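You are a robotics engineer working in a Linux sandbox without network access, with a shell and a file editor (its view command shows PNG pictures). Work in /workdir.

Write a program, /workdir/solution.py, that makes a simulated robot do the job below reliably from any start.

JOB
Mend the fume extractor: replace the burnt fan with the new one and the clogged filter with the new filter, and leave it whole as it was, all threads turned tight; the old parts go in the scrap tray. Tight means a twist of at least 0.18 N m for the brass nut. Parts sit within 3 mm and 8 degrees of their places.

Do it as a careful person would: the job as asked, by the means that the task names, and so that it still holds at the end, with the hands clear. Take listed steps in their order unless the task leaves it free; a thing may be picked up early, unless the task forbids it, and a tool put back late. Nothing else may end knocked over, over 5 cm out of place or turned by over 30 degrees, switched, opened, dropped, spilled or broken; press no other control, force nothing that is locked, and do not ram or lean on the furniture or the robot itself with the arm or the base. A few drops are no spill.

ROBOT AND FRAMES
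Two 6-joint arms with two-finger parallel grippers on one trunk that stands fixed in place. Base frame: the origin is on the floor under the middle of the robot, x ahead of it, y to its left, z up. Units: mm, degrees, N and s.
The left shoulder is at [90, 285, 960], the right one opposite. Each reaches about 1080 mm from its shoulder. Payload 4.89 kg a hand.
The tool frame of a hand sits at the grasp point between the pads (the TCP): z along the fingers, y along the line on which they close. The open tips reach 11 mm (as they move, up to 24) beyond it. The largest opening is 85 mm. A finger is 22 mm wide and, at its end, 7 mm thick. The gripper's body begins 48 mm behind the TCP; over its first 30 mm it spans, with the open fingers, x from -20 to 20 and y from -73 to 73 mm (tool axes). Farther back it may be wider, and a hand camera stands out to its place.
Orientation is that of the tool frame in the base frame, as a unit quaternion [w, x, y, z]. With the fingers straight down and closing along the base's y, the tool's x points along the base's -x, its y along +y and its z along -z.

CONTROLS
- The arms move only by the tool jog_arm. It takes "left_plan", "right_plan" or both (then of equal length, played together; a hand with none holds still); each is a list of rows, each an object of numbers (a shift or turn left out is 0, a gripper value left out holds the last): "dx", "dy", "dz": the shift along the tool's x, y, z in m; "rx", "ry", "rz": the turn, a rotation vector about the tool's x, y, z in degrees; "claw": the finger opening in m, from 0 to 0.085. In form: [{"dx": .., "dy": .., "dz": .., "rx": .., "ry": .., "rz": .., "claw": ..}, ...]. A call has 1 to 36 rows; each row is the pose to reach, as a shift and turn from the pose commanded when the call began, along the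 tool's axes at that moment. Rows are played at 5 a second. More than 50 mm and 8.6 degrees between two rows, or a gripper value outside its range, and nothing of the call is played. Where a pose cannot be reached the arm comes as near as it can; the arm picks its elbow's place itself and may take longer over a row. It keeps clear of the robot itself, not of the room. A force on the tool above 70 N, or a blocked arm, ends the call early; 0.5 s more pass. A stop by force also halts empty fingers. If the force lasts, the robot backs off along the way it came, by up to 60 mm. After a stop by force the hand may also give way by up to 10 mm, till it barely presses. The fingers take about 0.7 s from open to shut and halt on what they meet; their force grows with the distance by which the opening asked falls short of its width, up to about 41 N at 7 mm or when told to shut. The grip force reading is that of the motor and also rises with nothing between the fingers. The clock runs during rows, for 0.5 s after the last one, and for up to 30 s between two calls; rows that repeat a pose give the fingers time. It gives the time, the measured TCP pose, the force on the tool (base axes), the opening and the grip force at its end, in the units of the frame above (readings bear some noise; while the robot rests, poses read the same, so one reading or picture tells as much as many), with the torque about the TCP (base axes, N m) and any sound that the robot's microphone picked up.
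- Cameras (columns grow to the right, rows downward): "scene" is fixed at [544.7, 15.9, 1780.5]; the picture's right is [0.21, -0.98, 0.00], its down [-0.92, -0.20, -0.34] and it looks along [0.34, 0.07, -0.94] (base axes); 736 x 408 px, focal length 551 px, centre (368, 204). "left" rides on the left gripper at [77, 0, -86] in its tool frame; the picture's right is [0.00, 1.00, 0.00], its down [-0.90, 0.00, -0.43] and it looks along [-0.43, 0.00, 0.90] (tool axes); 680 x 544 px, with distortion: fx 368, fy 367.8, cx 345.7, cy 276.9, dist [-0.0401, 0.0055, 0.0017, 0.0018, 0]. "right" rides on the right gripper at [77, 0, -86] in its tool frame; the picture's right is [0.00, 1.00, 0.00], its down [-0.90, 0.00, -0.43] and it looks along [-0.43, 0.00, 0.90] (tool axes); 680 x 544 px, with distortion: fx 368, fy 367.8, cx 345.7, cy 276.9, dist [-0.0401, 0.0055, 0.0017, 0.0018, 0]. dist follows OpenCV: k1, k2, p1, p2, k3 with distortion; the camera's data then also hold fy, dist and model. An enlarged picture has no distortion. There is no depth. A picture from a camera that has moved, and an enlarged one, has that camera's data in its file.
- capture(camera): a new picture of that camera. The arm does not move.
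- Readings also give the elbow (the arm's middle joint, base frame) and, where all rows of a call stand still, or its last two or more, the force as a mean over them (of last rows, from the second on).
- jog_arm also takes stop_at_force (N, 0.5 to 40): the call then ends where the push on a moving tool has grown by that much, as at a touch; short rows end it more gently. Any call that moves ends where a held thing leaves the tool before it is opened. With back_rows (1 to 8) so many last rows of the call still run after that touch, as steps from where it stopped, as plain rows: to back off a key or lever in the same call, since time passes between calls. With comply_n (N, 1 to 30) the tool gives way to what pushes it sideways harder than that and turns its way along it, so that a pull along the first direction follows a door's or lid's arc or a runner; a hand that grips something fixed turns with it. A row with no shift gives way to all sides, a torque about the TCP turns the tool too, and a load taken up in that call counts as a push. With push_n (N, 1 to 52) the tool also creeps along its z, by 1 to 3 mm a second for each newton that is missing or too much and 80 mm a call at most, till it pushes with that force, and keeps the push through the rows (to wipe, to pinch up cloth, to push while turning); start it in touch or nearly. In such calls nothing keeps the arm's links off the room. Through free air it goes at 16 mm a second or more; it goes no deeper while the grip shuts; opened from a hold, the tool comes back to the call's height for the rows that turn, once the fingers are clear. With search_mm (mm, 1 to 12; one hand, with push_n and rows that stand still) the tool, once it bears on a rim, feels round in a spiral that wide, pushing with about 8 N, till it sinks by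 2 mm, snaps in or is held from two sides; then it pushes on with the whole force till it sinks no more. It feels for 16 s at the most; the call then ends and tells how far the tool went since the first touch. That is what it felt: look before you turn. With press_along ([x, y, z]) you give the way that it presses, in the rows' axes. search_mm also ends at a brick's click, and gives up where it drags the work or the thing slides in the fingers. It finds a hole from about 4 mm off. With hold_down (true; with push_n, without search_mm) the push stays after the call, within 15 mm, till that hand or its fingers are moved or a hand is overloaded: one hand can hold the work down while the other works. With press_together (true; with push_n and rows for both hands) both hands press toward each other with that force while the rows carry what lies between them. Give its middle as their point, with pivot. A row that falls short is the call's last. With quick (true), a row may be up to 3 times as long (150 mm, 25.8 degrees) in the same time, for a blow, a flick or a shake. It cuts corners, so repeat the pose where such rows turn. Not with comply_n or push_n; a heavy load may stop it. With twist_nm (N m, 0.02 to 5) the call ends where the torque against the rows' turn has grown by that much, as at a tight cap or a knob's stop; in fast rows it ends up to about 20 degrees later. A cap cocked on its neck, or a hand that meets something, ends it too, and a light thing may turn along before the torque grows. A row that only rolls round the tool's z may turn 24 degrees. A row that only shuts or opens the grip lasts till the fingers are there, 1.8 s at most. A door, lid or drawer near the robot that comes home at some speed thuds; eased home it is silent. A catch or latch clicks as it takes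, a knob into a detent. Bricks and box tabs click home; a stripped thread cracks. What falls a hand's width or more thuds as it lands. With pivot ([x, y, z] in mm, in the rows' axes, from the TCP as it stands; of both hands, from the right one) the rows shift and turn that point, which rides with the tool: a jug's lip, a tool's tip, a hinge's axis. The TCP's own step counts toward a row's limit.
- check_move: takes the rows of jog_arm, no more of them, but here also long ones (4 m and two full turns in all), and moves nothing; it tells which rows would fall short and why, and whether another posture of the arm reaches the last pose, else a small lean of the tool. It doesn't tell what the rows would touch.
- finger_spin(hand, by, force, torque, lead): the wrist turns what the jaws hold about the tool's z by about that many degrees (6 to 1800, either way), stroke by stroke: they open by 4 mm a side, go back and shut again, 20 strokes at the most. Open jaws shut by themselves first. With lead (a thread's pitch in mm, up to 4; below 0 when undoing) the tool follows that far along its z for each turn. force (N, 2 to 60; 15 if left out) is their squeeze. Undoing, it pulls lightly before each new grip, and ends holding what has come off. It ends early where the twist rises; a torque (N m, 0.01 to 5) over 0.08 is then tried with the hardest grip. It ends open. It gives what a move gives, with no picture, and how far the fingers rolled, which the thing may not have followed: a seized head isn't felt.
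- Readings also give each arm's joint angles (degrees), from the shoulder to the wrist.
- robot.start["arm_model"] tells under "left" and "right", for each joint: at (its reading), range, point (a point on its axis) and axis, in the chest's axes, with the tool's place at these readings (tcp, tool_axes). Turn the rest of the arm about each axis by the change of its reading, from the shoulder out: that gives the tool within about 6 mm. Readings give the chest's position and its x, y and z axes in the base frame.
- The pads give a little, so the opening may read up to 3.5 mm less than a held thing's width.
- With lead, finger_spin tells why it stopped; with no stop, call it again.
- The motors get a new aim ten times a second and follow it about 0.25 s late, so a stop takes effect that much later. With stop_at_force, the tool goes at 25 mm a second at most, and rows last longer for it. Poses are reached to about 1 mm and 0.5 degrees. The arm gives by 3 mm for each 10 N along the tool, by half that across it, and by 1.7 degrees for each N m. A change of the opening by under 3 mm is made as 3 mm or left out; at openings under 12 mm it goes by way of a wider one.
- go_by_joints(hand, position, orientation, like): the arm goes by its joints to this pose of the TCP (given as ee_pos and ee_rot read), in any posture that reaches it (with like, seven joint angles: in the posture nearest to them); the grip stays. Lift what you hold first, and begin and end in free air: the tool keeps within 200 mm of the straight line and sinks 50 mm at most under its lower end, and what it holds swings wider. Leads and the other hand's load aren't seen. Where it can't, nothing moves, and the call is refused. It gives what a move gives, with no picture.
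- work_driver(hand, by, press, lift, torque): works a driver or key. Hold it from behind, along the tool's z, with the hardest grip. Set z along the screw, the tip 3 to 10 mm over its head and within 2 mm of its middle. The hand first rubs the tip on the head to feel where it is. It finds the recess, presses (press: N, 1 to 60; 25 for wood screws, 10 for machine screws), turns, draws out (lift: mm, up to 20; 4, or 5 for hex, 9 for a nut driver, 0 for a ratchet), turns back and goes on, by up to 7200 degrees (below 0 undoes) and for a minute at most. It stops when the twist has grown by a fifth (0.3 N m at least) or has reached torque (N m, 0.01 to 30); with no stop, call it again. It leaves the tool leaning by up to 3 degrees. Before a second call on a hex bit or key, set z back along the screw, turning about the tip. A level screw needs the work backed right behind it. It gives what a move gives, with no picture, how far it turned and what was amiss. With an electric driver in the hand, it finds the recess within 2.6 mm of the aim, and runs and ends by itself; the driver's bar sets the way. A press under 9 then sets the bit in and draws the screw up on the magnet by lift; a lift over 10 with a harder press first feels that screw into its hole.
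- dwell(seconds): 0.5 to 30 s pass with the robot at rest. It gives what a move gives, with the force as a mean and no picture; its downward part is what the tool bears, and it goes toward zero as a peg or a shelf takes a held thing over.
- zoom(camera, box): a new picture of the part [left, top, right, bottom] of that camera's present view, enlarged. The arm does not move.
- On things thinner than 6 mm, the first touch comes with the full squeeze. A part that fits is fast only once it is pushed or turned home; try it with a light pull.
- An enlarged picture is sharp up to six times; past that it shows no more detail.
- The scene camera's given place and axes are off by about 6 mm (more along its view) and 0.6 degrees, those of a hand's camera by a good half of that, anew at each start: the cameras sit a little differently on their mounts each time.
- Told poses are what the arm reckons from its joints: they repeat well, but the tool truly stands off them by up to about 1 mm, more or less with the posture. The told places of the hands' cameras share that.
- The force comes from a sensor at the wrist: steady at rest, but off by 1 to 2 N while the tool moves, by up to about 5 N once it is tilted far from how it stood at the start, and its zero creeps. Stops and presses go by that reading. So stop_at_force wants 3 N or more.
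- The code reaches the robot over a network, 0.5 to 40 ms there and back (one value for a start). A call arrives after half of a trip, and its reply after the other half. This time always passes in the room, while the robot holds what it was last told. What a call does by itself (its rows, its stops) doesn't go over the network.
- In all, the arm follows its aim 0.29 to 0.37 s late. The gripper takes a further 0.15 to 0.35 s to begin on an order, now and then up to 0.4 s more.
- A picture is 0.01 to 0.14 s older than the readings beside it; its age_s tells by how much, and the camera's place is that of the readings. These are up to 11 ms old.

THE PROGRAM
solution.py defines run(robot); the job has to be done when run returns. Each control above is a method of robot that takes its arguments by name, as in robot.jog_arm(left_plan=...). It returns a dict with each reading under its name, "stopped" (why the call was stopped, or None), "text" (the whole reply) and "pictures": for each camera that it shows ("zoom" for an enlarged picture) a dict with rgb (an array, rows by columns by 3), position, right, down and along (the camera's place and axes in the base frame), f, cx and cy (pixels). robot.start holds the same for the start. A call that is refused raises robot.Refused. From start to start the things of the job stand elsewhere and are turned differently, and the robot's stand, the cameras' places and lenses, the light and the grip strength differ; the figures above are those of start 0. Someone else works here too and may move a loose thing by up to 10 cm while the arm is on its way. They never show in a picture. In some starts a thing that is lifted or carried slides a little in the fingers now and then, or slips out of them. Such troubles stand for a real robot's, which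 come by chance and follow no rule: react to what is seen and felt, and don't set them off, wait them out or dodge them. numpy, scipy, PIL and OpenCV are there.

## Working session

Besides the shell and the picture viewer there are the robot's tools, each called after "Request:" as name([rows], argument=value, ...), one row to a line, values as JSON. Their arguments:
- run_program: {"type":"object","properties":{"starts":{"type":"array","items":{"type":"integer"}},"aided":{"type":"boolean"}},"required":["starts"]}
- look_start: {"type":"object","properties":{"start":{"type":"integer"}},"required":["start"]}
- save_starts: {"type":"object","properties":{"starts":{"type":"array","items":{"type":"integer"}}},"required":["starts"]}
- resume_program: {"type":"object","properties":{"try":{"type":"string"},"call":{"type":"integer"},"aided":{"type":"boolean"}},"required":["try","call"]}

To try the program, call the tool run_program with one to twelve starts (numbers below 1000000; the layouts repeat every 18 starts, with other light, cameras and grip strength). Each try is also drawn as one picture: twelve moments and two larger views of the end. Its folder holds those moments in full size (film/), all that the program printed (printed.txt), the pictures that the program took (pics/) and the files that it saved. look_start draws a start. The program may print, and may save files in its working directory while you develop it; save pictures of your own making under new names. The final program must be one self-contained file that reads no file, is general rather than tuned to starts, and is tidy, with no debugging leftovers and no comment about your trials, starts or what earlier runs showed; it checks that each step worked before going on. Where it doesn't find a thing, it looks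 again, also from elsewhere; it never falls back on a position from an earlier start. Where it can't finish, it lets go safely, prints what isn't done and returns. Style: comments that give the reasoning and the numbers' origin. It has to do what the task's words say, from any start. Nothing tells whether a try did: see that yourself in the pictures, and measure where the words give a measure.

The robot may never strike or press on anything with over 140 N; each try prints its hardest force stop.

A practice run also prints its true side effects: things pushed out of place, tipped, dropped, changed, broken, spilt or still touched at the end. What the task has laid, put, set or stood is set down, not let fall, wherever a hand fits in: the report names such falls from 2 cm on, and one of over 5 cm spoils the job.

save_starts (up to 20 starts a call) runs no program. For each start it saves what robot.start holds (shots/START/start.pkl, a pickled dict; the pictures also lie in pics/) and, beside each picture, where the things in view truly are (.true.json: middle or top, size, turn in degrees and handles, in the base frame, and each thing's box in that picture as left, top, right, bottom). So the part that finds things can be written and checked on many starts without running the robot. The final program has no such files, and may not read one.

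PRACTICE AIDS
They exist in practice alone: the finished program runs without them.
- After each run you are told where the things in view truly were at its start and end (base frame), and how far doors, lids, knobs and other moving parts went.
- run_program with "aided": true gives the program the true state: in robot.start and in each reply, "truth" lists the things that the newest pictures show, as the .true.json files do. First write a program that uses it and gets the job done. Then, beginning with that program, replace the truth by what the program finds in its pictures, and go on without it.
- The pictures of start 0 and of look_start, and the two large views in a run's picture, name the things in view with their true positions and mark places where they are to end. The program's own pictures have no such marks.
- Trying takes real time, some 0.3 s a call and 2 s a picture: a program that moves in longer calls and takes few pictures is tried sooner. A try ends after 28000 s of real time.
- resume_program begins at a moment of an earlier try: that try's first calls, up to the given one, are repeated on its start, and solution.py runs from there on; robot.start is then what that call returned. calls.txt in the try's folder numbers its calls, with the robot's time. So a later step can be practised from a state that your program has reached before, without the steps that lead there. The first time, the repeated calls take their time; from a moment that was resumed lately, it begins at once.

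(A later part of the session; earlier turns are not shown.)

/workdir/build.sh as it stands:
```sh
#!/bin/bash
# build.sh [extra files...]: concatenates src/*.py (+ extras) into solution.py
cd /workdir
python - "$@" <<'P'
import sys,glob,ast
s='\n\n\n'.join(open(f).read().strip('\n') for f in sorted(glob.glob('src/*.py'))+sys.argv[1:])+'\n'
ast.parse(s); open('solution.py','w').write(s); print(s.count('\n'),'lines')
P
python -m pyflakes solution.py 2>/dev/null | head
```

View /workdir/view/a.png

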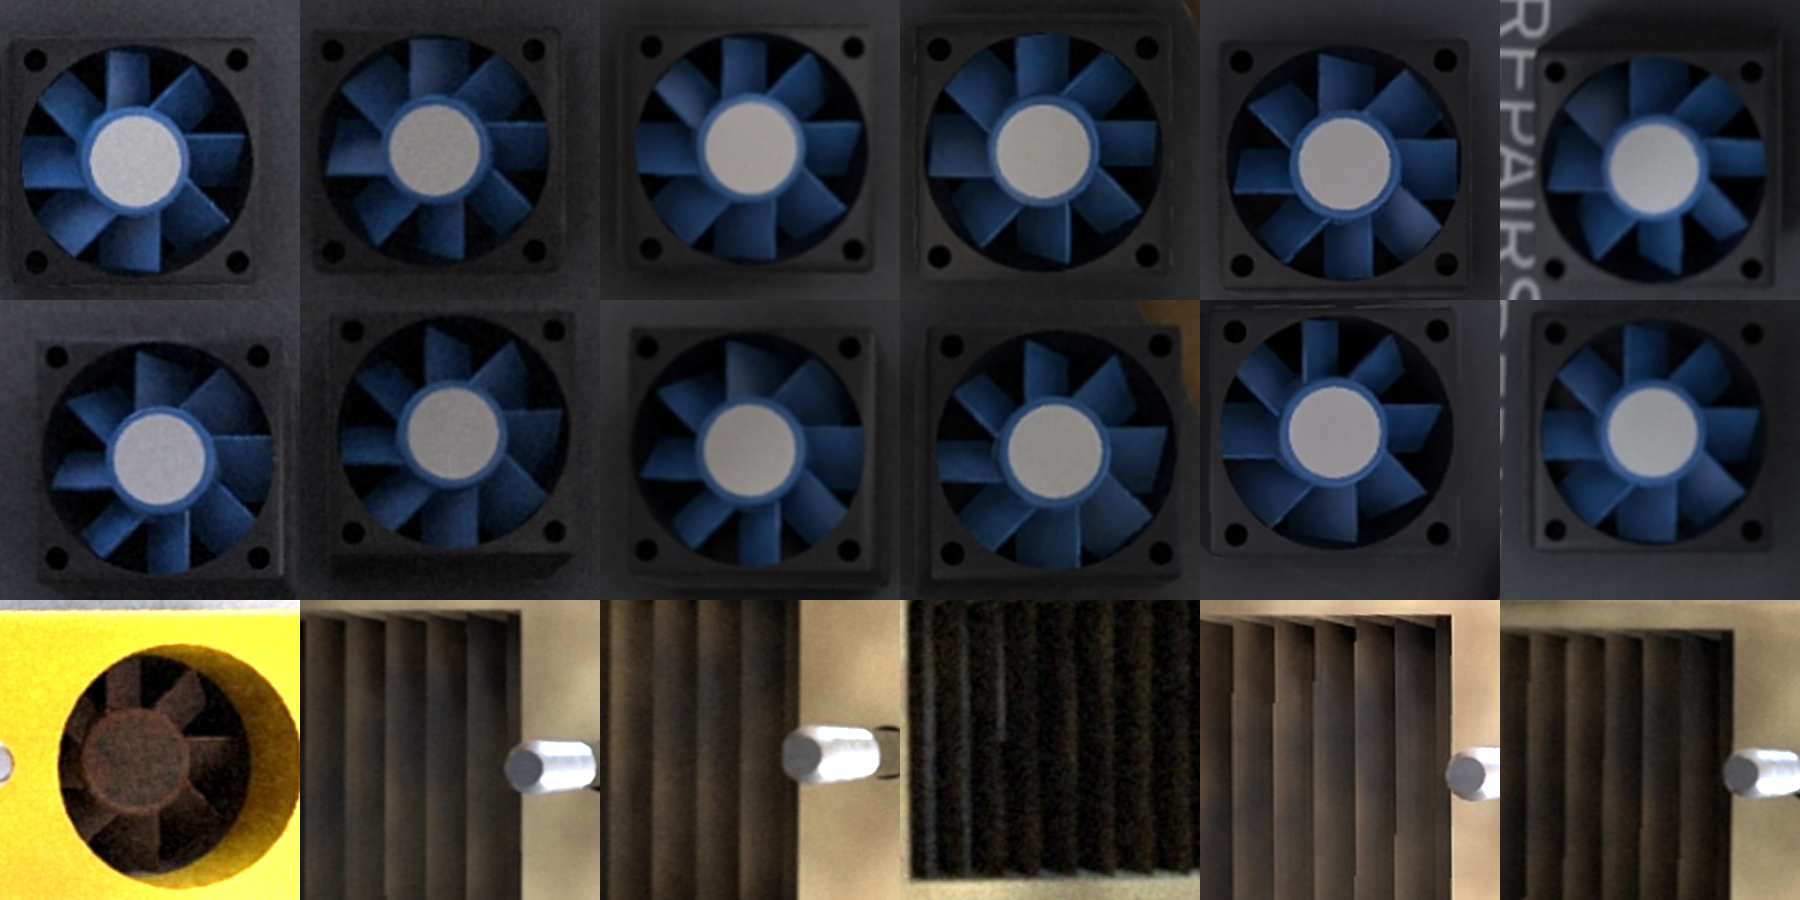

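```bash
cd /workdir && ./build.sh dbg.py inj.py
```

```text
2108 lines
```

Request:
run_program(starts=[1026,1028,1030,1033,1034,1037], aided=true)

```text
start 1026: the program ran to its end; ended at 1378 s after 451 calls; force stops 0; side effects: none; picture: runs/031_start1026/film.png
truly, at the start (base frame, mm): new fan middle [777.0, 346.0, 772.0], turned -139.0 degrees; fan duct middle [867.0, 50.0, 825.0], turned -90.0 degrees; new filter middle [899.0, 231.0, 770.0], turned -99.0 degrees; intake grille middle [867.0, 50.0, 853.0], turned -90.0 degrees; brass nut middle [867.0, 95.0, 866.0], turned -90.0 degrees; brass nut middle [867.0, 5.0, 866.0], turned -90.0 degrees; burnt fan middle [867.0, 50.0, 808.0], turned -90.0 degrees; clogged filter middle [867.0, 50.0, 840.0], turned -90.0 degrees; scrap top [887.0, -220.0, 766.0], turned -90.0 degrees
truly, at the end (base frame, mm): new fan middle [867.0, 49.0, 808.0], turned -180.0 degrees; fan duct middle [867.0, 49.0, 825.0], turned -90.0 degrees; new filter middle [867.0, 49.0, 840.0], turned -90.0 degrees; intake grille middle [748.0, 108.0, 767.0], turned -90.0 degrees; brass nut middle [807.0, 185.0, 769.0], turned 62.0 degrees; brass nut middle [806.0, -69.0, 769.0], turned 57.0 degrees; burnt fan middle [887.0, -287.0, 776.0], turned -90.0 degrees; clogged filter middle [888.0, -184.0, 774.0], turned -90.0 degrees; scrap top [887.0, -220.0, 766.0], turned -90.0 degrees; blue press top middle [831.0, -443.0, 850.0], turned to 0.0 degrees (shut 0.0, open 20.0); gel bottle cap middle [831.0, -443.0, 836.0], turned 154.0 degrees
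truly, parts that move: blue press top turns from 0 (shut) to 20 (open) degrees: 0 at the start, 0 to 0 on the way, 0 at the end
Trying again: the first nut slipped out of the fingers.
Trying again: the second nut slipped out of the fingers.
Trying again: the clogged filter slipped out of the fingers.
Trying again: the duct slipped out of the fingers.
Trying again: the burnt fan slipped out of the fingers.
Trying again: the duct slipped out of the fingers.
Trying again: the new filter slipped out of the fingers.
Trying again: no grip on the new filter was free.
Trying again: no grip on the new filter was free.
Trying again: no grip on the new filter was free.
Trying again: no grip on the new filter was free.
Trying again: no grip on the new filter was free.
Trying again: no grip on the new filter was free.
Trying again: no grip on the new filter was free.
Trying again: no grip on the new filter was free.
Trying again: no grip on the new filter was free.
Trying again: no grip on the new filter was free.
Trying again: no grip on the new filter was free.
Stopped, since it went wrong twelve times. Not done: put on the new filter, put on the grille, screw on the first nut, screw on the second nut, check the scrap tray, clear the hands.

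start 1028: the program ran to its end; ended at 1822 s after 600 calls; force stops 0; side effects: none; picture: runs/031_start1028/film.png
truly, at the start (base frame, mm): new fan middle [802.0, 176.0, 772.0], turned 106.0 degrees; fan duct middle [867.0, 50.0, 825.0], turned -90.0 degrees; new filter middle [917.0, 257.0, 770.0], turned -79.0 degrees; intake grille middle [867.0, 50.0, 853.0], turned -90.0 degrees; brass nut middle [867.0, 95.0, 866.0], turned -90.0 degrees; brass nut middle [867.0, 5.0, 866.0], turned -90.0 degrees; burnt fan middle [867.0, 50.0, 808.0], turned -90.0 degrees; clogged filter middle [867.0, 50.0, 840.0], turned -90.0 degrees; scrap top [887.0, -220.0, 766.0], turned -90.0 degrees
truly, at the end (base frame, mm): new fan middle [868.0, 49.0, 808.0], turned 90.0 degrees; fan duct middle [868.0, 48.0, 825.0], turned -89.0 degrees; new filter middle [868.0, 48.0, 840.0], turned -89.0 degrees; intake grille middle [868.0, 49.0, 853.0], turned -89.0 degrees; brass nut middle [867.0, 94.0, 866.0], turned 56.0 degrees; brass nut middle [868.0, 4.0, 866.0], turned -35.0 degrees; burnt fan middle [886.0, -286.0, 776.0], turned -90.0 degrees; clogged filter middle [887.0, -184.0, 774.0], turned -90.0 degrees; scrap top [887.0, -220.0, 766.0], turned -90.0 degrees; blue press top middle [831.0, -443.0, 850.0], turned to 0.0 degrees (shut 0.0, open 20.0); gel bottle cap middle [831.0, -443.0, 836.0], turned 154.0 degrees
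truly, parts that move: blue press top turns from 0 (shut) to 20 (open) degrees: 0 at the start, 0 to 0 on the way, 0 at the end; battery tester lid turns from 0 (shut) to 125 (open) degrees: -0 at the start, -0 to -0 on the way, -0 at the end; battery charger lid turns from 0 (shut) to 125 (open) degrees: -0 at the start, -0 to -0 on the way, -0 at the end; test button slides from 0 (shut) to 2 (open) mm: -0 at the start, -0 to -0 on the way, -0 at the end
Trying again: the first nut slipped out of the fingers.
Trying again: the grille slipped out of the fingers.
Trying again: the clogged filter slipped out of the fingers.
Trying again: the clogged filter slipped out of the fingers.
Trying again: the clogged filter slipped out of the fingers.
Trying again: the duct slipped out of the fingers.
Trying again: the new filter slipped out of the fingers.
Trying again: the grille slipped out of the fingers.
The extractor is mended.

start 1030: the program ran to its end; ended at 1725 s after 570 calls; force stops 0; side effects: none; picture: runs/031_start1030/film.png
truly, at the start (base frame, mm): new fan middle [922.0, 178.0, 772.0], turned -29.0 degrees; fan duct middle [867.0, 50.0, 825.0], turned -90.0 degrees; new filter middle [762.0, 195.0, 770.0], turned 179.0 degrees; intake grille middle [867.0, 50.0, 853.0], turned -90.0 degrees; brass nut middle [867.0, 95.0, 866.0], turned -90.0 degrees; brass nut middle [867.0, 5.0, 866.0], turned -90.0 degrees; burnt fan middle [867.0, 50.0, 808.0], turned -90.0 degrees; clogged filter middle [867.0, 50.0, 840.0], turned -90.0 degrees; scrap top [887.0, -220.0, 766.0], turned -90.0 degrees
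truly, at the end (base frame, mm): new fan middle [867.0, 49.0, 808.0], turned -89.0 degrees; fan duct middle [867.0, 50.0, 825.0], turned -89.0 degrees; new filter middle [867.0, 50.0, 840.0], turned -89.0 degrees; intake grille middle [867.0, 49.0, 853.0], turned -89.0 degrees; brass nut middle [866.0, 95.0, 866.0], turned 8.0 degrees; brass nut middle [867.0, 5.0, 866.0], turned -135.0 degrees; burnt fan middle [889.0, -154.0, 776.0], turned -90.0 degrees; clogged filter middle [887.0, -256.0, 774.0], turned -90.0 degrees; scrap top [887.0, -220.0, 766.0], turned -90.0 degrees; blue press top middle [831.0, -443.0, 850.0], turned to 0.0 degrees (shut 0.0, open 20.0); gel bottle cap middle [831.0, -443.0, 836.0], turned 154.0 degrees
truly, parts that move: blue press top turns from 0 (shut) to 20 (open) degrees: 0 at the start, 0 to 0 on the way, 0 at the end
Trying again: the second nut slipped out of the fingers.
Trying again: the grille slipped out of the fingers.
Trying again: the new fan slipped out of the fingers.
Trying again: the duct slipped out of the fingers.
Trying again: the first nut slipped out of the fingers.
The extractor is mended.

start 1033: the program ran to its end; ended at 1739 s after 574 calls; force stops 0; side effects: none; picture: runs/031_start1033/film.png
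truly, at the start (base frame, mm): new fan middle [608.0, 82.0, 772.0], turned -133.0 degrees; fan duct middle [717.0, 0.0, 825.0], turned -90.0 degrees; new filter middle [676.0, 264.0, 770.0], turned -88.0 degrees; intake grille middle [717.0, 0.0, 853.0], turned -90.0 degrees; brass nut middle [717.0, 45.0, 866.0], turned -90.0 degrees; brass nut middle [717.0, -45.0, 866.0], turned -90.0 degrees; burnt fan middle [717.0, 0.0, 808.0], turned -90.0 degrees; clogged filter middle [717.0, 0.0, 840.0], turned -90.0 degrees; scrap top [737.0, -270.0, 766.0], turned -90.0 degrees; scrap tray middle [737.0, -270.0, 774.0], turned -90.0 degrees; extractor case middle [717.0, 0.0, 816.0], turned -90.0 degrees; project board middle [682.0, 0.0, 756.0], turned -90.0 degrees; blue press top middle [681.0, -493.0, 850.0], turned to 0.0 degrees (shut 0.0, open 20.0); rechargeable battery middle [837.0, 251.0, 778.0], turned 21.0 degrees; gel bottle cap middle [681.0, -493.0, 836.0], turned 154.0 degrees; rechargeable battery middle [837.0, 215.0, 778.0], turned 58.0 degrees
truly, at the end (base frame, mm): new fan middle [717.0, 0.0, 808.0], turned -180.0 degrees; fan duct middle [717.0, -1.0, 825.0], turned -91.0 degrees; new filter middle [717.0, -1.0, 840.0], turned -90.0 degrees; intake grille middle [717.0, -1.0, 853.0], turned -91.0 degrees; brass nut middle [717.0, 45.0, 866.0], turned -90.0 degrees; brass nut middle [717.0, -45.0, 866.0], turned 5.0 degrees; burnt fan middle [738.0, -338.0, 776.0], turned -90.0 degrees; clogged filter middle [737.0, -235.0, 774.0], turned -90.0 degrees; scrap top [737.0, -270.0, 766.0], turned -90.0 degrees; blue press top middle [681.0, -493.0, 850.0], turned to 0.0 degrees (shut 0.0, open 20.0); gel bottle cap middle [681.0, -493.0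, 836.0], turned 154.0 degrees; hand gel bottle middle [681.0, -493.0, 794.0], turned 154.0 degrees
truly, parts that move: blue press top turns from 0 (shut) to 20 (open) degrees: 0 at the start, 0 to 0 on the way, 0 at the end; battery tester lid turns from 0 (shut) to 125 (open) degrees: -0 at the start, -0 to -0 on the way, -0 at the end
Trying again: the second nut slipped out of the fingers.
Trying again: the grille slipped out of the fingers.
Trying again: the duct slipped out of the fingers.
Trying again: the new fan slipped out of the fingers.
Trying again: the new fan slipped out of the fingers.
Trying again: the duct slipped out of the fingers.
Trying again: the new filter slipped out of the fingers.
Trying again: the grille slipped out of the fingers.
The extractor is mended.

start 1034: the program ran to its end; ended at 1972 s after 746 calls; force stops 0; side effects: none; picture: runs/031_start1034/film.png
truly, at the start (base frame, mm): new fan middle [726.0, 160.0, 772.0], turned -17.0 degrees; fan duct middle [767.0, -50.0, 825.0], turned -90.0 degrees; new filter middle [652.0, -12.0, 770.0], turned -103.0 degrees; intake grille middle [767.0, -50.0, 853.0], turned -90.0 degrees; brass nut middle [767.0, -5.0, 866.0], turned -90.0 degrees; brass nut middle [767.0, -95.0, 866.0], turned -90.0 degrees; burnt fan middle [767.0, -50.0, 808.0], turned -90.0 degrees; clogged filter middle [767.0, -50.0, 840.0], turned -90.0 degrees; scrap top [787.0, -320.0, 766.0], turned -90.0 degrees; project board middle [732.0, -50.0, 756.0], turned -90.0 degrees; scrap tray middle [787.0, -320.0, 774.0], turned -90.0 degrees; extractor case middle [767.0, -50.0, 816.0], turned -90.0 degrees; blue press top middle [731.0, -543.0, 850.0], turned to 0.0 degrees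 (shut 0.0, open 20.0)
truly, at the end (base frame, mm): new fan middle [767.0, -49.0, 808.0], turned -90.0 degrees; fan duct middle [767.0, -50.0, 825.0], turned -90.0 degrees; new filter middle [767.0, -50.0, 840.0], turned -90.0 degrees; intake grille middle [767.0, -50.0, 853.0], turned -90.0 degrees; brass nut middle [842.0, 410.0, 757.0], turned 117.0 degrees; burnt fan middle [788.0, -253.0, 776.0], turned -90.0 degrees; clogged filter middle [787.0, -357.0, 774.0], turned -90.0 degrees; scrap top [787.0, -320.0, 766.0], turned -90.0 degrees; blue press top middle [731.0, -543.0, 850.0], turned to 0.0 degrees (shut 0.0, open 20.0); gel bottle cap middle [731.0, -543.0, 836.0], turned 154.0 degrees; hand gel bottle middle [731.0, -543.0, 794.0], turned 154.0 degrees
truly, parts that move: blue press top turns from 0 (shut) to 20 (open) degrees: 0 at the start, 0 to 0 on the way, 0 at the end
Trying again: the first nut slipped out of the fingers.
Trying again: the duct slipped out of the fingers.
Trying again: the duct slipped out of the fingers.
Trying again: the duct slipped out of the fingers.
Trying again: the grille slipped out of the fingers.
Trying again: the grille slipped out of the fingers.
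Trying again: the first nut slipped out of the fingers.
Trying again: the first nut slipped out of the fingers.
Trying again: no grip on the first nut was free.
Trying again: the first nut slipped out of the fingers.
Trying again: no grip on the first nut was free.
Trying again: no grip on the first nut was free.
Trying again: no grip on the first nut was free.
Trying again: no grip on the first nut was free.
Trying again: no grip on the first nut was free.
Trying again: no grip on the first nut was free.
Trying again: no grip on the first nut was free.
Trying again: no grip on the first nut was free.
Stopped, since it went wrong twelve times. Not done: screw on the first nut, screw on the second nut, check the scrap tray, clear the hands.

start 1037: the program ran to its end; ended at 1698 s after 555 calls; force stops 0; side effects: none; picture: runs/031_start1037/film.png
truly, at the start (base frame, mm): new fan middle [817.0, 140.0, 772.0], turned 61.0 degrees; fan duct middle [817.0, -50.0, 825.0], turned -90.0 degrees; new filter middle [817.0, 261.0, 770.0], turned 90.0 degrees; intake grille middle [817.0, -50.0, 853.0], turned -90.0 degrees; brass nut middle [817.0, -5.0, 866.0], turned -90.0 degrees; brass nut middle [817.0, -95.0, 866.0], turned -90.0 degrees; burnt fan middle [817.0, -50.0, 808.0], turned -90.0 degrees; clogged filter middle [817.0, -50.0, 840.0], turned -90.0 degrees; scrap top [837.0, -320.0, 766.0], turned -90.0 degrees; project board middle [782.0, -50.0, 756.0], turned -90.0 degrees; extractor case middle [817.0, -50.0, 816.0], turned -90.0 degrees; scrap tray middle [837.0, -320.0, 774.0], turned -90.0 degrees
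truly, at the end (base frame, mm): new fan middle [816.0, -50.0, 808.0], turned 90.0 degrees; fan duct middle [816.0, -50.0, 825.0], turned -90.0 degrees; new filter middle [816.0, -50.0, 840.0], turned 90.0 degrees; intake grille middle [816.0, -50.0, 853.0], turned -90.0 degrees; brass nut middle [816.0, -5.0, 866.0], turned 26.0 degrees; brass nut middle [816.0, -95.0, 866.0], turned -50.0 degrees; burnt fan middle [838.0, -253.0, 776.0], turned -90.0 degrees; clogged filter middle [838.0, -356.0, 774.0], turned -90.0 degrees; scrap top [837.0, -320.0, 766.0], turned -90.0 degrees; blue press top middle [781.0, -543.0, 850.0], turned to 0.0 degrees (shut 0.0, open 20.0); gel bottle cap middle [781.0, -543.0, 836.0], turned 154.0 degrees; hand gel bottle middle [781.0, -543.0, 794.0], turned 154.0 degrees
truly, parts that move: blue press top turns from 0 (shut) to 20 (open) degrees: 0 at the start, 0 to 0 on the way, 0 at the end
Trying again: the first nut slipped out of the fingers.
Trying again: the second nut slipped out of the fingers.
Trying again: the grille slipped out of the fingers.
Trying again: the new fan slipped out of the fingers.
Trying again: the new fan slipped out of the fingers.
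Trying again: the first nut slipped out of the fingers.
The extractor is mended.
```

```bash
cd /workdir && L=runs/031_start1026/log.txt; n=$(grep -n "drop new filter" $L | head -1 | cut -d: -f1); sed -n "$((n-12)),$((n+60))p" $L | cut -c1-220
```

```text
1042s l creep [898.7 230.4 790.3] w 68.1 F [-0.5, 0.5, 0.0] G 0.1  
1044s l creep [898.7 230.2 785.8] w 68.1 F [0.2, 0.2, 0.5] G 0.1  
1045s l straddle [898.6 230.4 783.8] w 68.1 F [-0.2, 0.1, -0.4] G 0.0  
   #157 track white 112 [898.4 230.4 769.4] y81.2 t0.0 s0.90 n163 c1.00 q0.89  | from [898.5 230.1 769.4]
   #158 track white 112 [898.4 230.5 769.8] y81.2 t0.1 s1.00 n182 c1.00 q0.99  | from [898.4 230.4 769.4]
1048s l grip [898.6 230.4 784. ] w 55.9 F [-0.2, 0.0, -0.3] G 41.9  
1050s l lift [898.4 230.1 798.8] w 55.9 F [0.0, 0.1, -1.3] G 41.3  
   #159 check_grip white 112 [ 0.1 -0.1 14.1] y0.1 t179.6 s0.99 n145 c1.00 q0.98  | from [-0.1 -0.3 14.6]
   #160 check_grip white 112 [ 0.1 -0.1 14.1] y0.1 t179.6 s0.96 n141 c1.00 q0.94  | from [ 0.1 -0.1 14.1]
   #161 track white 160 [866.3  48.9 779.8] y89.9 t0.0 s1.00 n46 c1.00 q1.00  | from [866.7  48.9 779.8]
1059s l creep [866.4  47.8 902.5] w 55.9 F [-0.8, 0.3, -0.9] G 41.9  
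1061s l f [866.7  49.3 899.4] w 60.8 F [-1.0, 0.5, -0.9] G 0.0  
>>>>> drop new filter [866.7  49.5 885.3] y89.8 t0.2
1063s l creep [866.5  49.2 899.3] w 0.0 F [-0.7, 0.0, -0.3] G 33.7 the held thing left the tool 
!!!!! Trying again: the new filter slipped out of the fingers.
1064s l grip [866.4  49.2 899.2] w 20.0 F [-0.8, 0.4, -0.3] G 0.1  
1066s l recover [866.   48.8 923.8] w 20.0 F [-0.4, 0.4, -0.4] G 0.0  
   #162 spot white 112 [679.1  -8.4 790.3] y89.9 t0.0 s0.49 n90 c1.00 q0.31 BAD | from [616.2  64.9 769.8]
   #163 spot white 112 [685.  -15.5 778.3] y87.2 t40.1 s0.79 n63 c1.00 q0.56  | from [613.5  62.7 783. ]
   #164 confirm white 112 [639.5 -30.2 771.4] y88.0 t61.3 s0.44 n116 c0.63 q0.24 BAD | from [685.  -15.5 778.3]
   #165 spot white 112 [742.3  38.9 860.7] y90.8 t61.5 s0.82 n63 c0.97 q0.60  | from [702.   47.8 870.7]
   #166 spot white 112 [690.7 -30.3 786.9] y-92.1 t41.2 s0.74 n59 c1.00 q0.53  | from [758.1  46.1 817.9]
   #167 spot white 112 [867.4  85.  859.3] y91.4 t3.2 s0.49 n89 c0.88 q0.41 BAD | from [678.2  23.2 810.1]
   #168 confirm white 112 [703.8   9.7 854. ] y90.5 t83.6 s0.65 n104 c0.36 q0.43 BAD | from [742.3  38.9 860.7]
   #169 confirm white 112 [674.1 -25.8 807.9] y-90.0 t79.8 s0.45 n117 c0.66 q0.30 BAD | from [690.7 -30.3 786.9]
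   #170 spot white 112 [885.9  49.8 814.9] y-89.5 t0.0 s0.56 n102 c0.78 q0.46  | from [1018.9  -39.1  769.8]
   #171 spot white 112 [890.   61.1 805.9] y91.5 t24.8 s0.54 n99 c0.93 q0.44 BAD | from [1023.5  -40.3  783. ]
   #172 confirm white 112 [884.2  58.1 807.7] y89.8 t30.1 s0.59 n77 c0.99 q0.39  | from [890.   61.1 805.9]
   HUNTED #172 new filter [884.2  58.1 807.7] y89.8 t30.1 TRUE [([867.0, 49.0, 840.0], -90.0, 0)]
  plan new filter cost inf None None None 6.5s
  PUSH new filter cost inf None None None 4.1s
!!!!! Trying again: no grip on the new filter was free.
1126s l recover [895.6  84.4 953.3] w 85.3 F [-0.4, 0.5, 0.0] G 0.0  
   #173 track brown 50 [ 886.7 -287.7  775.8] y89.8 t0.0 s0.86 n152 c1.00 q0.72  | from [ 886.9 -287.7  775.8]
   #174 track red 210 [ 886.9 -221.   773.8] y90.0 t0.0 s0.79 n184 c0.87 q0.74  | from [ 887.1 -220.8  773.8]
   #175 track tan 112 [ 887.7 -185.   773.8] y90.0 t0.0 s0.80 n145 c0.99 q0.79  | from [ 887.5 -184.9  773.8]
   #176 track yellow 26 [806.4 -70.  769.9] y66.1 t0.0 s0.96 n44 c0.96 q0.82  | from [805.9 -69.3 769.9]
   #177 track yellow 26 [806.5 -70.8 770.6] y66.1 t1.5 s0.96 n44 c0.95 q0.82  | from [806.4 -70.  769.9]
   #178 track_by_top yellow 112 None s0.00 n0 c0.00 q0.00 BAD | from [866.4  48.6 824.8]
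   #179 track white 160 [868.   47.1 779.8] y89.1 t0.0 s0.88 n37 c0.32 q0.72 BAD | from [866.3  48.9 779.8]
   #180 track_by_top yellow 112 [877.3  50.8 824.8] y90.5 t0.0 s0.48 n77 c0.00 q0.38 BAD | from [866.4  48.6 824.8]
   #181 track white 160 [867.   48.9 779.8] y90.1 t0.0 s0.90 n97 c1.00 q0.88  | from [866.3  48.9 779.8]
   #182 track teal 112 [747.8 108.  766.8] y89.9 t0.0 s0.97 n176 c1.00 q0.88  | from [747.6 107.9 766.8]
   #183 track teal 112 [747.8 108.3 766.2] y89.9 t0.2 s0.96 n175 c1.00 q0.87  | from [747.8 108.  766.8]
   #184 track yellow 26 [806.9 183.5 769.9] y57.9 t0.0 s0.90 n72 c0.98 q0.80  | from [806.6 184.4 769.9]
   #185 track yellow 26 [807.1 184.4 768.8] y57.8 t0.4 s0.91 n73 c0.98 q0.82  | from [806.9 183.5 769.9]
  plan new filter cost inf None None None 5.6s
  PUSH new filter cost inf None None None 3.5s
!!!!! Trying again: no grip on the new filter was free.
1155s r recover [ 835.2   12.9 1022.5] w 85.3 F [0.2, -0.3, -0.1] G 0.0  
   #186 track brown 50 [ 886.9 -287.9  775.8] y89.9 t0.0 s0.85 n150 c1.00 q0.71  | from [ 886.6 -287.9  775.8]
   #187 track red 210 [ 887.  -221.2  773.8] y90.0 t0.0 s0.79 n183 c0.86 q0.74  | from [ 886.9 -221.   773.8]
   #188 track tan 112 [ 887.9 -185.2  773.8] y90.0 t0.0 s0.80 n145 c0.99 q0.79  | from [ 887.9 -185.2  773.8]
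   #189 track yellow 26 [806.5 -70.3 769.9] y66.1 t0.0 s0.95 n40 c0.94 q0.81 BAD | from [806.4 -70.  769.9]
   #190 track_by_top yellow 112 None s0.00 n0 c0.00 q0.00 BAD | from [867.   48.6 824.8]
   #191 track white 160 [867.7  46.6 779.8] y89.5 t0.0 s0.88 n36 c0.32 q0.70 BAD | from [867.   48.9 779.8]
   #192 track_by_top yellow 112 [877.3  50.5 824.8] y90.6 t0.0 s0.54 n86 c0.00 q0.41 BAD | from [867.   48.6 824.8]
   #193 track white 160 [866.9  48.8 779.8] y90.1 t0.0 s0.93 n94 c1.00 q0.93  | from [867.   48.9 779.8]
   #194 track teal 112 [747.8 107.9 766.8] y89.9 t0.0 s0.97 n176 c1.00 q0.88  | from [747.8 108.  766.8]
   #195 track teal 112 [747.8 108.1 766.4] y89.9 t0.1 s0.97 n176 c1.00 q0.88  | from [747.8 107.9 766.8]
   #196 track yellow 26 [807.  183.5 769.9] y57.9 t0.0 s0.88 n70 c0.97 q0.78  | from [806.9 183.5 769.9]
   #197 track yellow 26 [807.2 184.6 768.6] y57.9 t0.5 s0.89 n71 c0.97 q0.79  | from [807.  183.5 769.9]
  plan new filter cost inf None None None 10.1s
  PUSH new filter cost inf None None None 7.1s
!!!!! Trying again: no grip on the new filter was free.
1180s r recover [ 835.3   13.3 1022.5] w 85.3 F [-0.2, -0.1, 0.2] G 0.1  
   #198 track brown 50 [ 886.8 -287.5  775.8] y89.8 t0.0 s0.85 n149 c1.00 q0.71  | from [ 887.  -288.1  775.8]
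   #199 track red 210 [ 887.  -220.8  773.8] y90.0 t0.0 s0.81 n189 c0.87 q0.75  | from [ 887.  -221.2  773.8]
   #200 track tan 112 [ 887.8 -184.8  773.8] y90.0 t0.0 s0.81 n147 c0.99 q0.80  | from [ 887.8 -184.8  773.8]
   #201 track yellow 26 [806.4 -70.  769.9] y66.1 t0.0 s0.95 n42 c0.94 q0.82  | from [806.5 -70.3 769.9]
   #202 track yellow 26 [806.5 -70.4 770.3] y66.1 t1.4 s0.96 n43 c0.94 q0.81  | from [806.4 -70.  769.9]
   #203 track_by_top yellow 112 None s0.00 n0 c0.00 q0.00 BAD | from [867.   48.5 824.8]
   #204 track white 160 [867.9  47.1 779.8] y89.2 t0.0 s0.83 n35 c0.32 q0.69 BAD | from [866.9  48.8 779.8]
```

```bash
cd /workdir && L=runs/031_start1034/log.txt; n=$(grep -n "screw_on" $L | head -1 | cut -d: -f1); sed -n "$n,\$p" $L | grep -E "=====|!!!!!|HUNTED|PUSH|plan|>>>>>|off seat|shove" | cut -c1-220 | head -70
```

```text
===== screw_on ['first nut'] 21:30:04 cpu 149
  plan first nut cost 7.9 right 38 lean 0 5.5s
>>>>> drop first nut [766.9  -3.5 891.9] y30.1 t0.2
!!!!! Trying again: the first nut slipped out of the fingers.
   HUNTED #253 first nut [782.2  65.8 772.4] y16.3 t37.7 TRUE [([783.0, 65.0, 772.0], -88.0, 37)]
  plan first nut cost 26.0 left 38 lean 35 5.5s
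>>>>> drop first nut [764.6  -4.6 888.8] y29.4 t0.2
!!!!! Trying again: the first nut slipped out of the fingers.
   HUNTED #279 first nut [744.7  -4.4 871.4] y87.6 t90.0 TRUE [([750.0, -6.0, 872.0], -91.0, 90)]
  plan first nut cost inf None None None 9.6s
  PUSH first nut cost -401.3 left [768.6  -4.2 901.2] y180.0 t180.0 [-65.   0.   3.] 0.5s
1449s l shove [768.8  -4.9 900.8] w 0.0 F [-0.3, -1.0, 0.6] G 31.9  
1453s l shove [704.   -4.9 903.8] w 0.0 F [-0.2, -0.6, 0.5] G 32.1  
1455s l shove [709.7  -4.5 903.4] w 0.0 F [-0.8, -0.8, 0.3] G 32.2  
1457s l shove [709.9  -4.7 948.4] w 0.0 F [-1.0, -0.6, -0.4] G 32.2  
!!!!! Trying again: no grip on the first nut was free.
   HUNTED #314 first nut [626.7 -35.3 770.1] y87.4 t0.0 TRUE [([627.0, -36.0, 769.0], 37.0, 0)]
  plan first nut cost 7.4 right 38 lean 0 7.5s
>>>>> drop first nut [766.6  -4.3 872.1] y89.6 t0.2
!!!!! Trying again: the first nut slipped out of the fingers.
   HUNTED #400 first nut [842.  410.1 758.4] y-49.6 t174.2 TRUE [([842.0, 410.0, 757.0], 117.0, 0)]
  plan first nut cost inf None None None 0.1s
  PUSH first nut cost inf None None None 2.3s
!!!!! Trying again: no grip on the first nut was free.
  plan first nut cost inf None None None 0.1s
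  PUSH first nut cost inf None None None 2.2s
!!!!! Trying again: no grip on the first nut was free.
  plan first nut cost inf None None None 0.1s
  PUSH first nut cost inf None None None 2.3s
!!!!! Trying again: no grip on the first nut was free.
  plan first nut cost inf None None None 0.1s
  PUSH first nut cost inf None None None 2.3s
!!!!! Trying again: no grip on the first nut was free.
  plan first nut cost inf None None None 0.1s
  PUSH first nut cost inf None None None 2.3s
!!!!! Trying again: no grip on the first nut was free.
  plan first nut cost inf None None None 0.1s
  PUSH first nut cost inf None None None 2.2s
!!!!! Trying again: no grip on the first nut was free.
  plan first nut cost inf None None None 0.1s
  PUSH first nut cost inf None None None 2.4s
!!!!! Trying again: no grip on the first nut was free.
  plan first nut cost inf None None None 0.1s
  PUSH first nut cost inf None None None 2.4s
!!!!! Trying again: no grip on the first nut was free.
!!!!! Stopped, since it went wrong twelve times. Not done: screw on the first nut, screw on the second nut, check the scrap tray, clear the hands.
```

```bash
cd /workdir && L=runs/031_start1034/log.txt; n=$(grep -n "drop first nut \[766.6" $L | head -1 | cut -d: -f1); sed -n "$((n-10)),$((n+8))p" $L | cut -c1-220; echo; for L in runs/030_start75/log.txt runs/030_start79/log.txt $(grep -l "slipped" runs/02[0-3]_*/log.txt); do echo $L; grep -B5 "slipped" $L | cut -c1-170; done
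```

```text
   #328 track yellow 26 [626.3 -35.7 770.4] y88.2 t0.6 s0.96 n77 c0.96 q0.91  | from [626.5 -35.6 770.1]
1567s r grip [626.6 -35.7 788.8] w 25.7 F [-0.7, 1.4, 0.3] G 39.5  
1569s r lift [626.5 -35.9 804.1] w 25.7 F [-1.1, 1.6, -0.1] G 39.7  
   #329 check_grip yellow 26 [-0.1  0.2 18.5] y120.1 t179.8 s1.00 n54 c1.00 q0.91  | from [-0.1  0.1 18.7]
   #330 check_grip yellow 26 [-0.1  0.2 18.7] y120.1 t179.3 s0.98 n53 c0.96 q0.85  | from [-0.1  0.2 18.5]
   #331 track_by_top teal 112 [767.1 -49.2 853.5] y90.1 t0.3 s0.90 n135 c1.00 q0.82  | from [767.4 -49.9 853.5]
1577s r creep [766.6  -4.7 907.2] w 25.7 F [-0.7, 1.5, 0.4] G 39.5  
1578s r creep [766.6  -4.7 903.1] w 25.7 F [-1.0, 2.0, 0.1] G 40.3  
1579s r creep [766.6  -4.6 900.4] w 25.7 F [-0.7, 1.6, 0.3] G 40.0  
1582s r f [766.5  -4.6 890.8] w 31.7 F [-0.7, 1.6, -0.1] G 0.1 stopped in row 7 (right hand): the force on the tool changed 
>>>>> drop first nut [766.6  -4.3 872.1] y89.6 t0.2
1583s r fit_on [766.4  -4.6 890.9] w 25.7 F [-0.7, 1.7, 0.3] G 39.6 the held thing left the tool 
!!!!! Trying again: the first nut slipped out of the fingers.
1585s r recover [766.8  -4.7 915.5] w 25.7 F [-1.0, 1.7, -0.5] G 39.9  
   #332 spot yellow 26 [874.7  55.3 761.9] y-163.9 t0.0 s0.28 n22 c0.94 q0.12 BAD | from [926.5  74.8 770.1]
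   #333 spot yellow 26 [871.   50.2 759.9] y65.0 t46.7 s0.48 n32 c0.91 q0.22 BAD | from [927.3  78.6 765.9]
   #334 spot yellow 26 [818.2  29.8 856.5] y34.5 t62.4 s0.44 n30 c0.83 q0.21 BAD | from [827.5 -76.2 841.3]
   #335 spot yellow 26 [858.2  42.6 772. ] y146.8 t61.6 s0.41 n28 c0.96 q0.28 BAD | from [878.7 -82.2 775.1]
   #336 spot yellow 26 [863.6  48.4 777.3] y-66.5 t18.7 s0.38 n30 c0.84 q0.16 BAD | from [853.4 -88.5 806.6]

runs/030_start75/log.txt
   #145 track teal 112 [ 710.2 -215.8  767.4] y-90.3 t0.2 s0.95 n172 c0.99 q0.84  | from [ 710.1 -215.6  767.7]
952s l grip [ 710.  -215.2  784.8] w 56.0 F [-1.2, -0.4, 0.8] G 42.7  
953s l lift [ 710.  -215.1  799.3] w 56.0 F [-1.3, -0.5, -0.1] G 42.7  
   #146 check_grip teal 112 [-0.5 -0.1 17.1] y-179.9 t179.8 s0.89 n147 c0.95 q0.76  | from [-0.4  0.2 17.1]
958s l travel [ 760.4 -137.5  907.5] w 0.0 F [-1.1, -0.8, 0.5] G 18.7 stopped in row 6 (left hand): the held thing left the tool;  ['heard: thud']
!!!!! Trying again: the grille slipped out of the fingers.
runs/030_start79/log.txt
   #96 track yellow 112 [716.2   0.3 825.3] y-90.1 t0.0 s0.89 n142 c1.00 q0.77  | from [716.2   0.2 825.3]
743s r grip [716.5   0.1 840. ] w 56.1 F [-0.3, -0.2, -0.8] G 43.8  
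747s r lift [716.5  -0.1 899.2] w 56.1 F [0.1, -0.5, -2.0] G 43.8  
   #97 check_grip yellow 112 [ 0.1  0.2 19.7] y-0.0 t179.8 s0.99 n142 c1.00 q0.92  | from [-0.3  0.3 14.8]
751s r travel [612.  -30.2 915.4] w 45.0 F [0.5, 0.2, -0.4] G 0.0 stopped in row 8 (right hand): the held thing left the tool; ['heard: thud']
!!!!! Trying again: the duct slipped out of the fingers.
runs/021_start0/log.txt
   #274 track teal 112 [ 766.  -117.3  767.4] y91.0 t0.4 s0.97 n176 c1.00  | from [ 765.9 -117.2  767.6]
1532s l grip [ 765.9 -116.7  784.7] w 56.2 F [0.2, -0.4, 0.0]  
1534s l lift [ 765.9 -116.7  799.6] w 56.2 F [0.5, 0.2, -0.8]  
   #275 check_grip teal 112 [-0.6 -0.2 17.3] y0.3 t179.5 s0.91 n150 c1.00  | from [-0.5  0.1 17.1]
1539s l travel [841.    7.5 908.3] w 9.8 F [0.2, -0.3, -0.4] stopped in row 8 (left hand): the held thing left the tool;  
!!!!! Trying again: the grille slipped out of the fingers.
runs/021_start12/log.txt
2019s r straddle [660.2 -68.9 786.6] w 62.0 F [0.7, 0.3, -0.3]  
   #501 track brown 50 [659.8 -69.6 772.7] y90.3 t0.0 s0.92 n155 c0.95  | from [659.7 -69.6 772.7]
   #502 track brown 50 [659.8 -69.2 773.2] y90.4 t0.2 s0.91 n153 c0.94  | from [659.8 -69.6 772.7]
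2022s r grip [660.2 -68.9 786.9] w 49.9 F [1.1, 0.4, -0.5]  
2024s r lift [660.3 -68.8 806.3] w 0.0 F [-0.2, 0.2, 7.3] stopped in row 6 (right hand): the force on the tool changed 
!!!!! Trying again: the burnt fan slipped out of the fingers.
--
   #733 track teal 112 [676.2  79.9 768.3] y89.9 t0.0 s0.98 n178 c1.00  | from [676.2  79.9 768.4]
2747s l grip [676.6  79.6 785.8] w 56.2 F [0.4, -1.0, 0.4]  
2749s l lift [676.3  79.7 800.6] w 56.2 F [-0.3, -0.8, -1.4]  
   #734 check_grip teal 112 [ 0.4  0.1 17.6] y-0.2 t179.6 s0.97 n160 c1.00  | from [ 0.2 -0.4 17.5]
2751s l travel [676.2  79.6 898.8] w 1.6 F [-0.2, -1.2, -0.7] stopped in row 6 (left hand): the held thing left the tool;  
!!!!! Trying again: the grille slipped out of the fingers.
runs/022_start53/log.txt
643s l grip [667.   50.5 870.7] w 55.9 F [-0.8, -0.4, 2.4] G 37.8  
646s l lift [666.8  50.5 899.2] w 55.9 F [-1.4, -0.5, -0.8] G 37.8  
   #79 check_grip teal 112 [ 0.2 -0.2 17.2] y-0.0 t179.5 s0.89 n146 c0.99 q0.78  | from [ 0.3  0.1 17.2]
   #80 check_grip teal 112 [ 0.5 -0.  16.9] y0.1 t179.7 s0.91 n149 c1.00 q0.79  | from [ 0.2 -0.2 17.2]
658s l set_down [ 561.  -173.2  810.6] w 41.2 F [-1.1, -1.3, 0.2] G 1.7 stopped in row 3 (left hand): the held thing left the tool;  
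!!!!! Trying again: the grille slipped out of the fingers.
```

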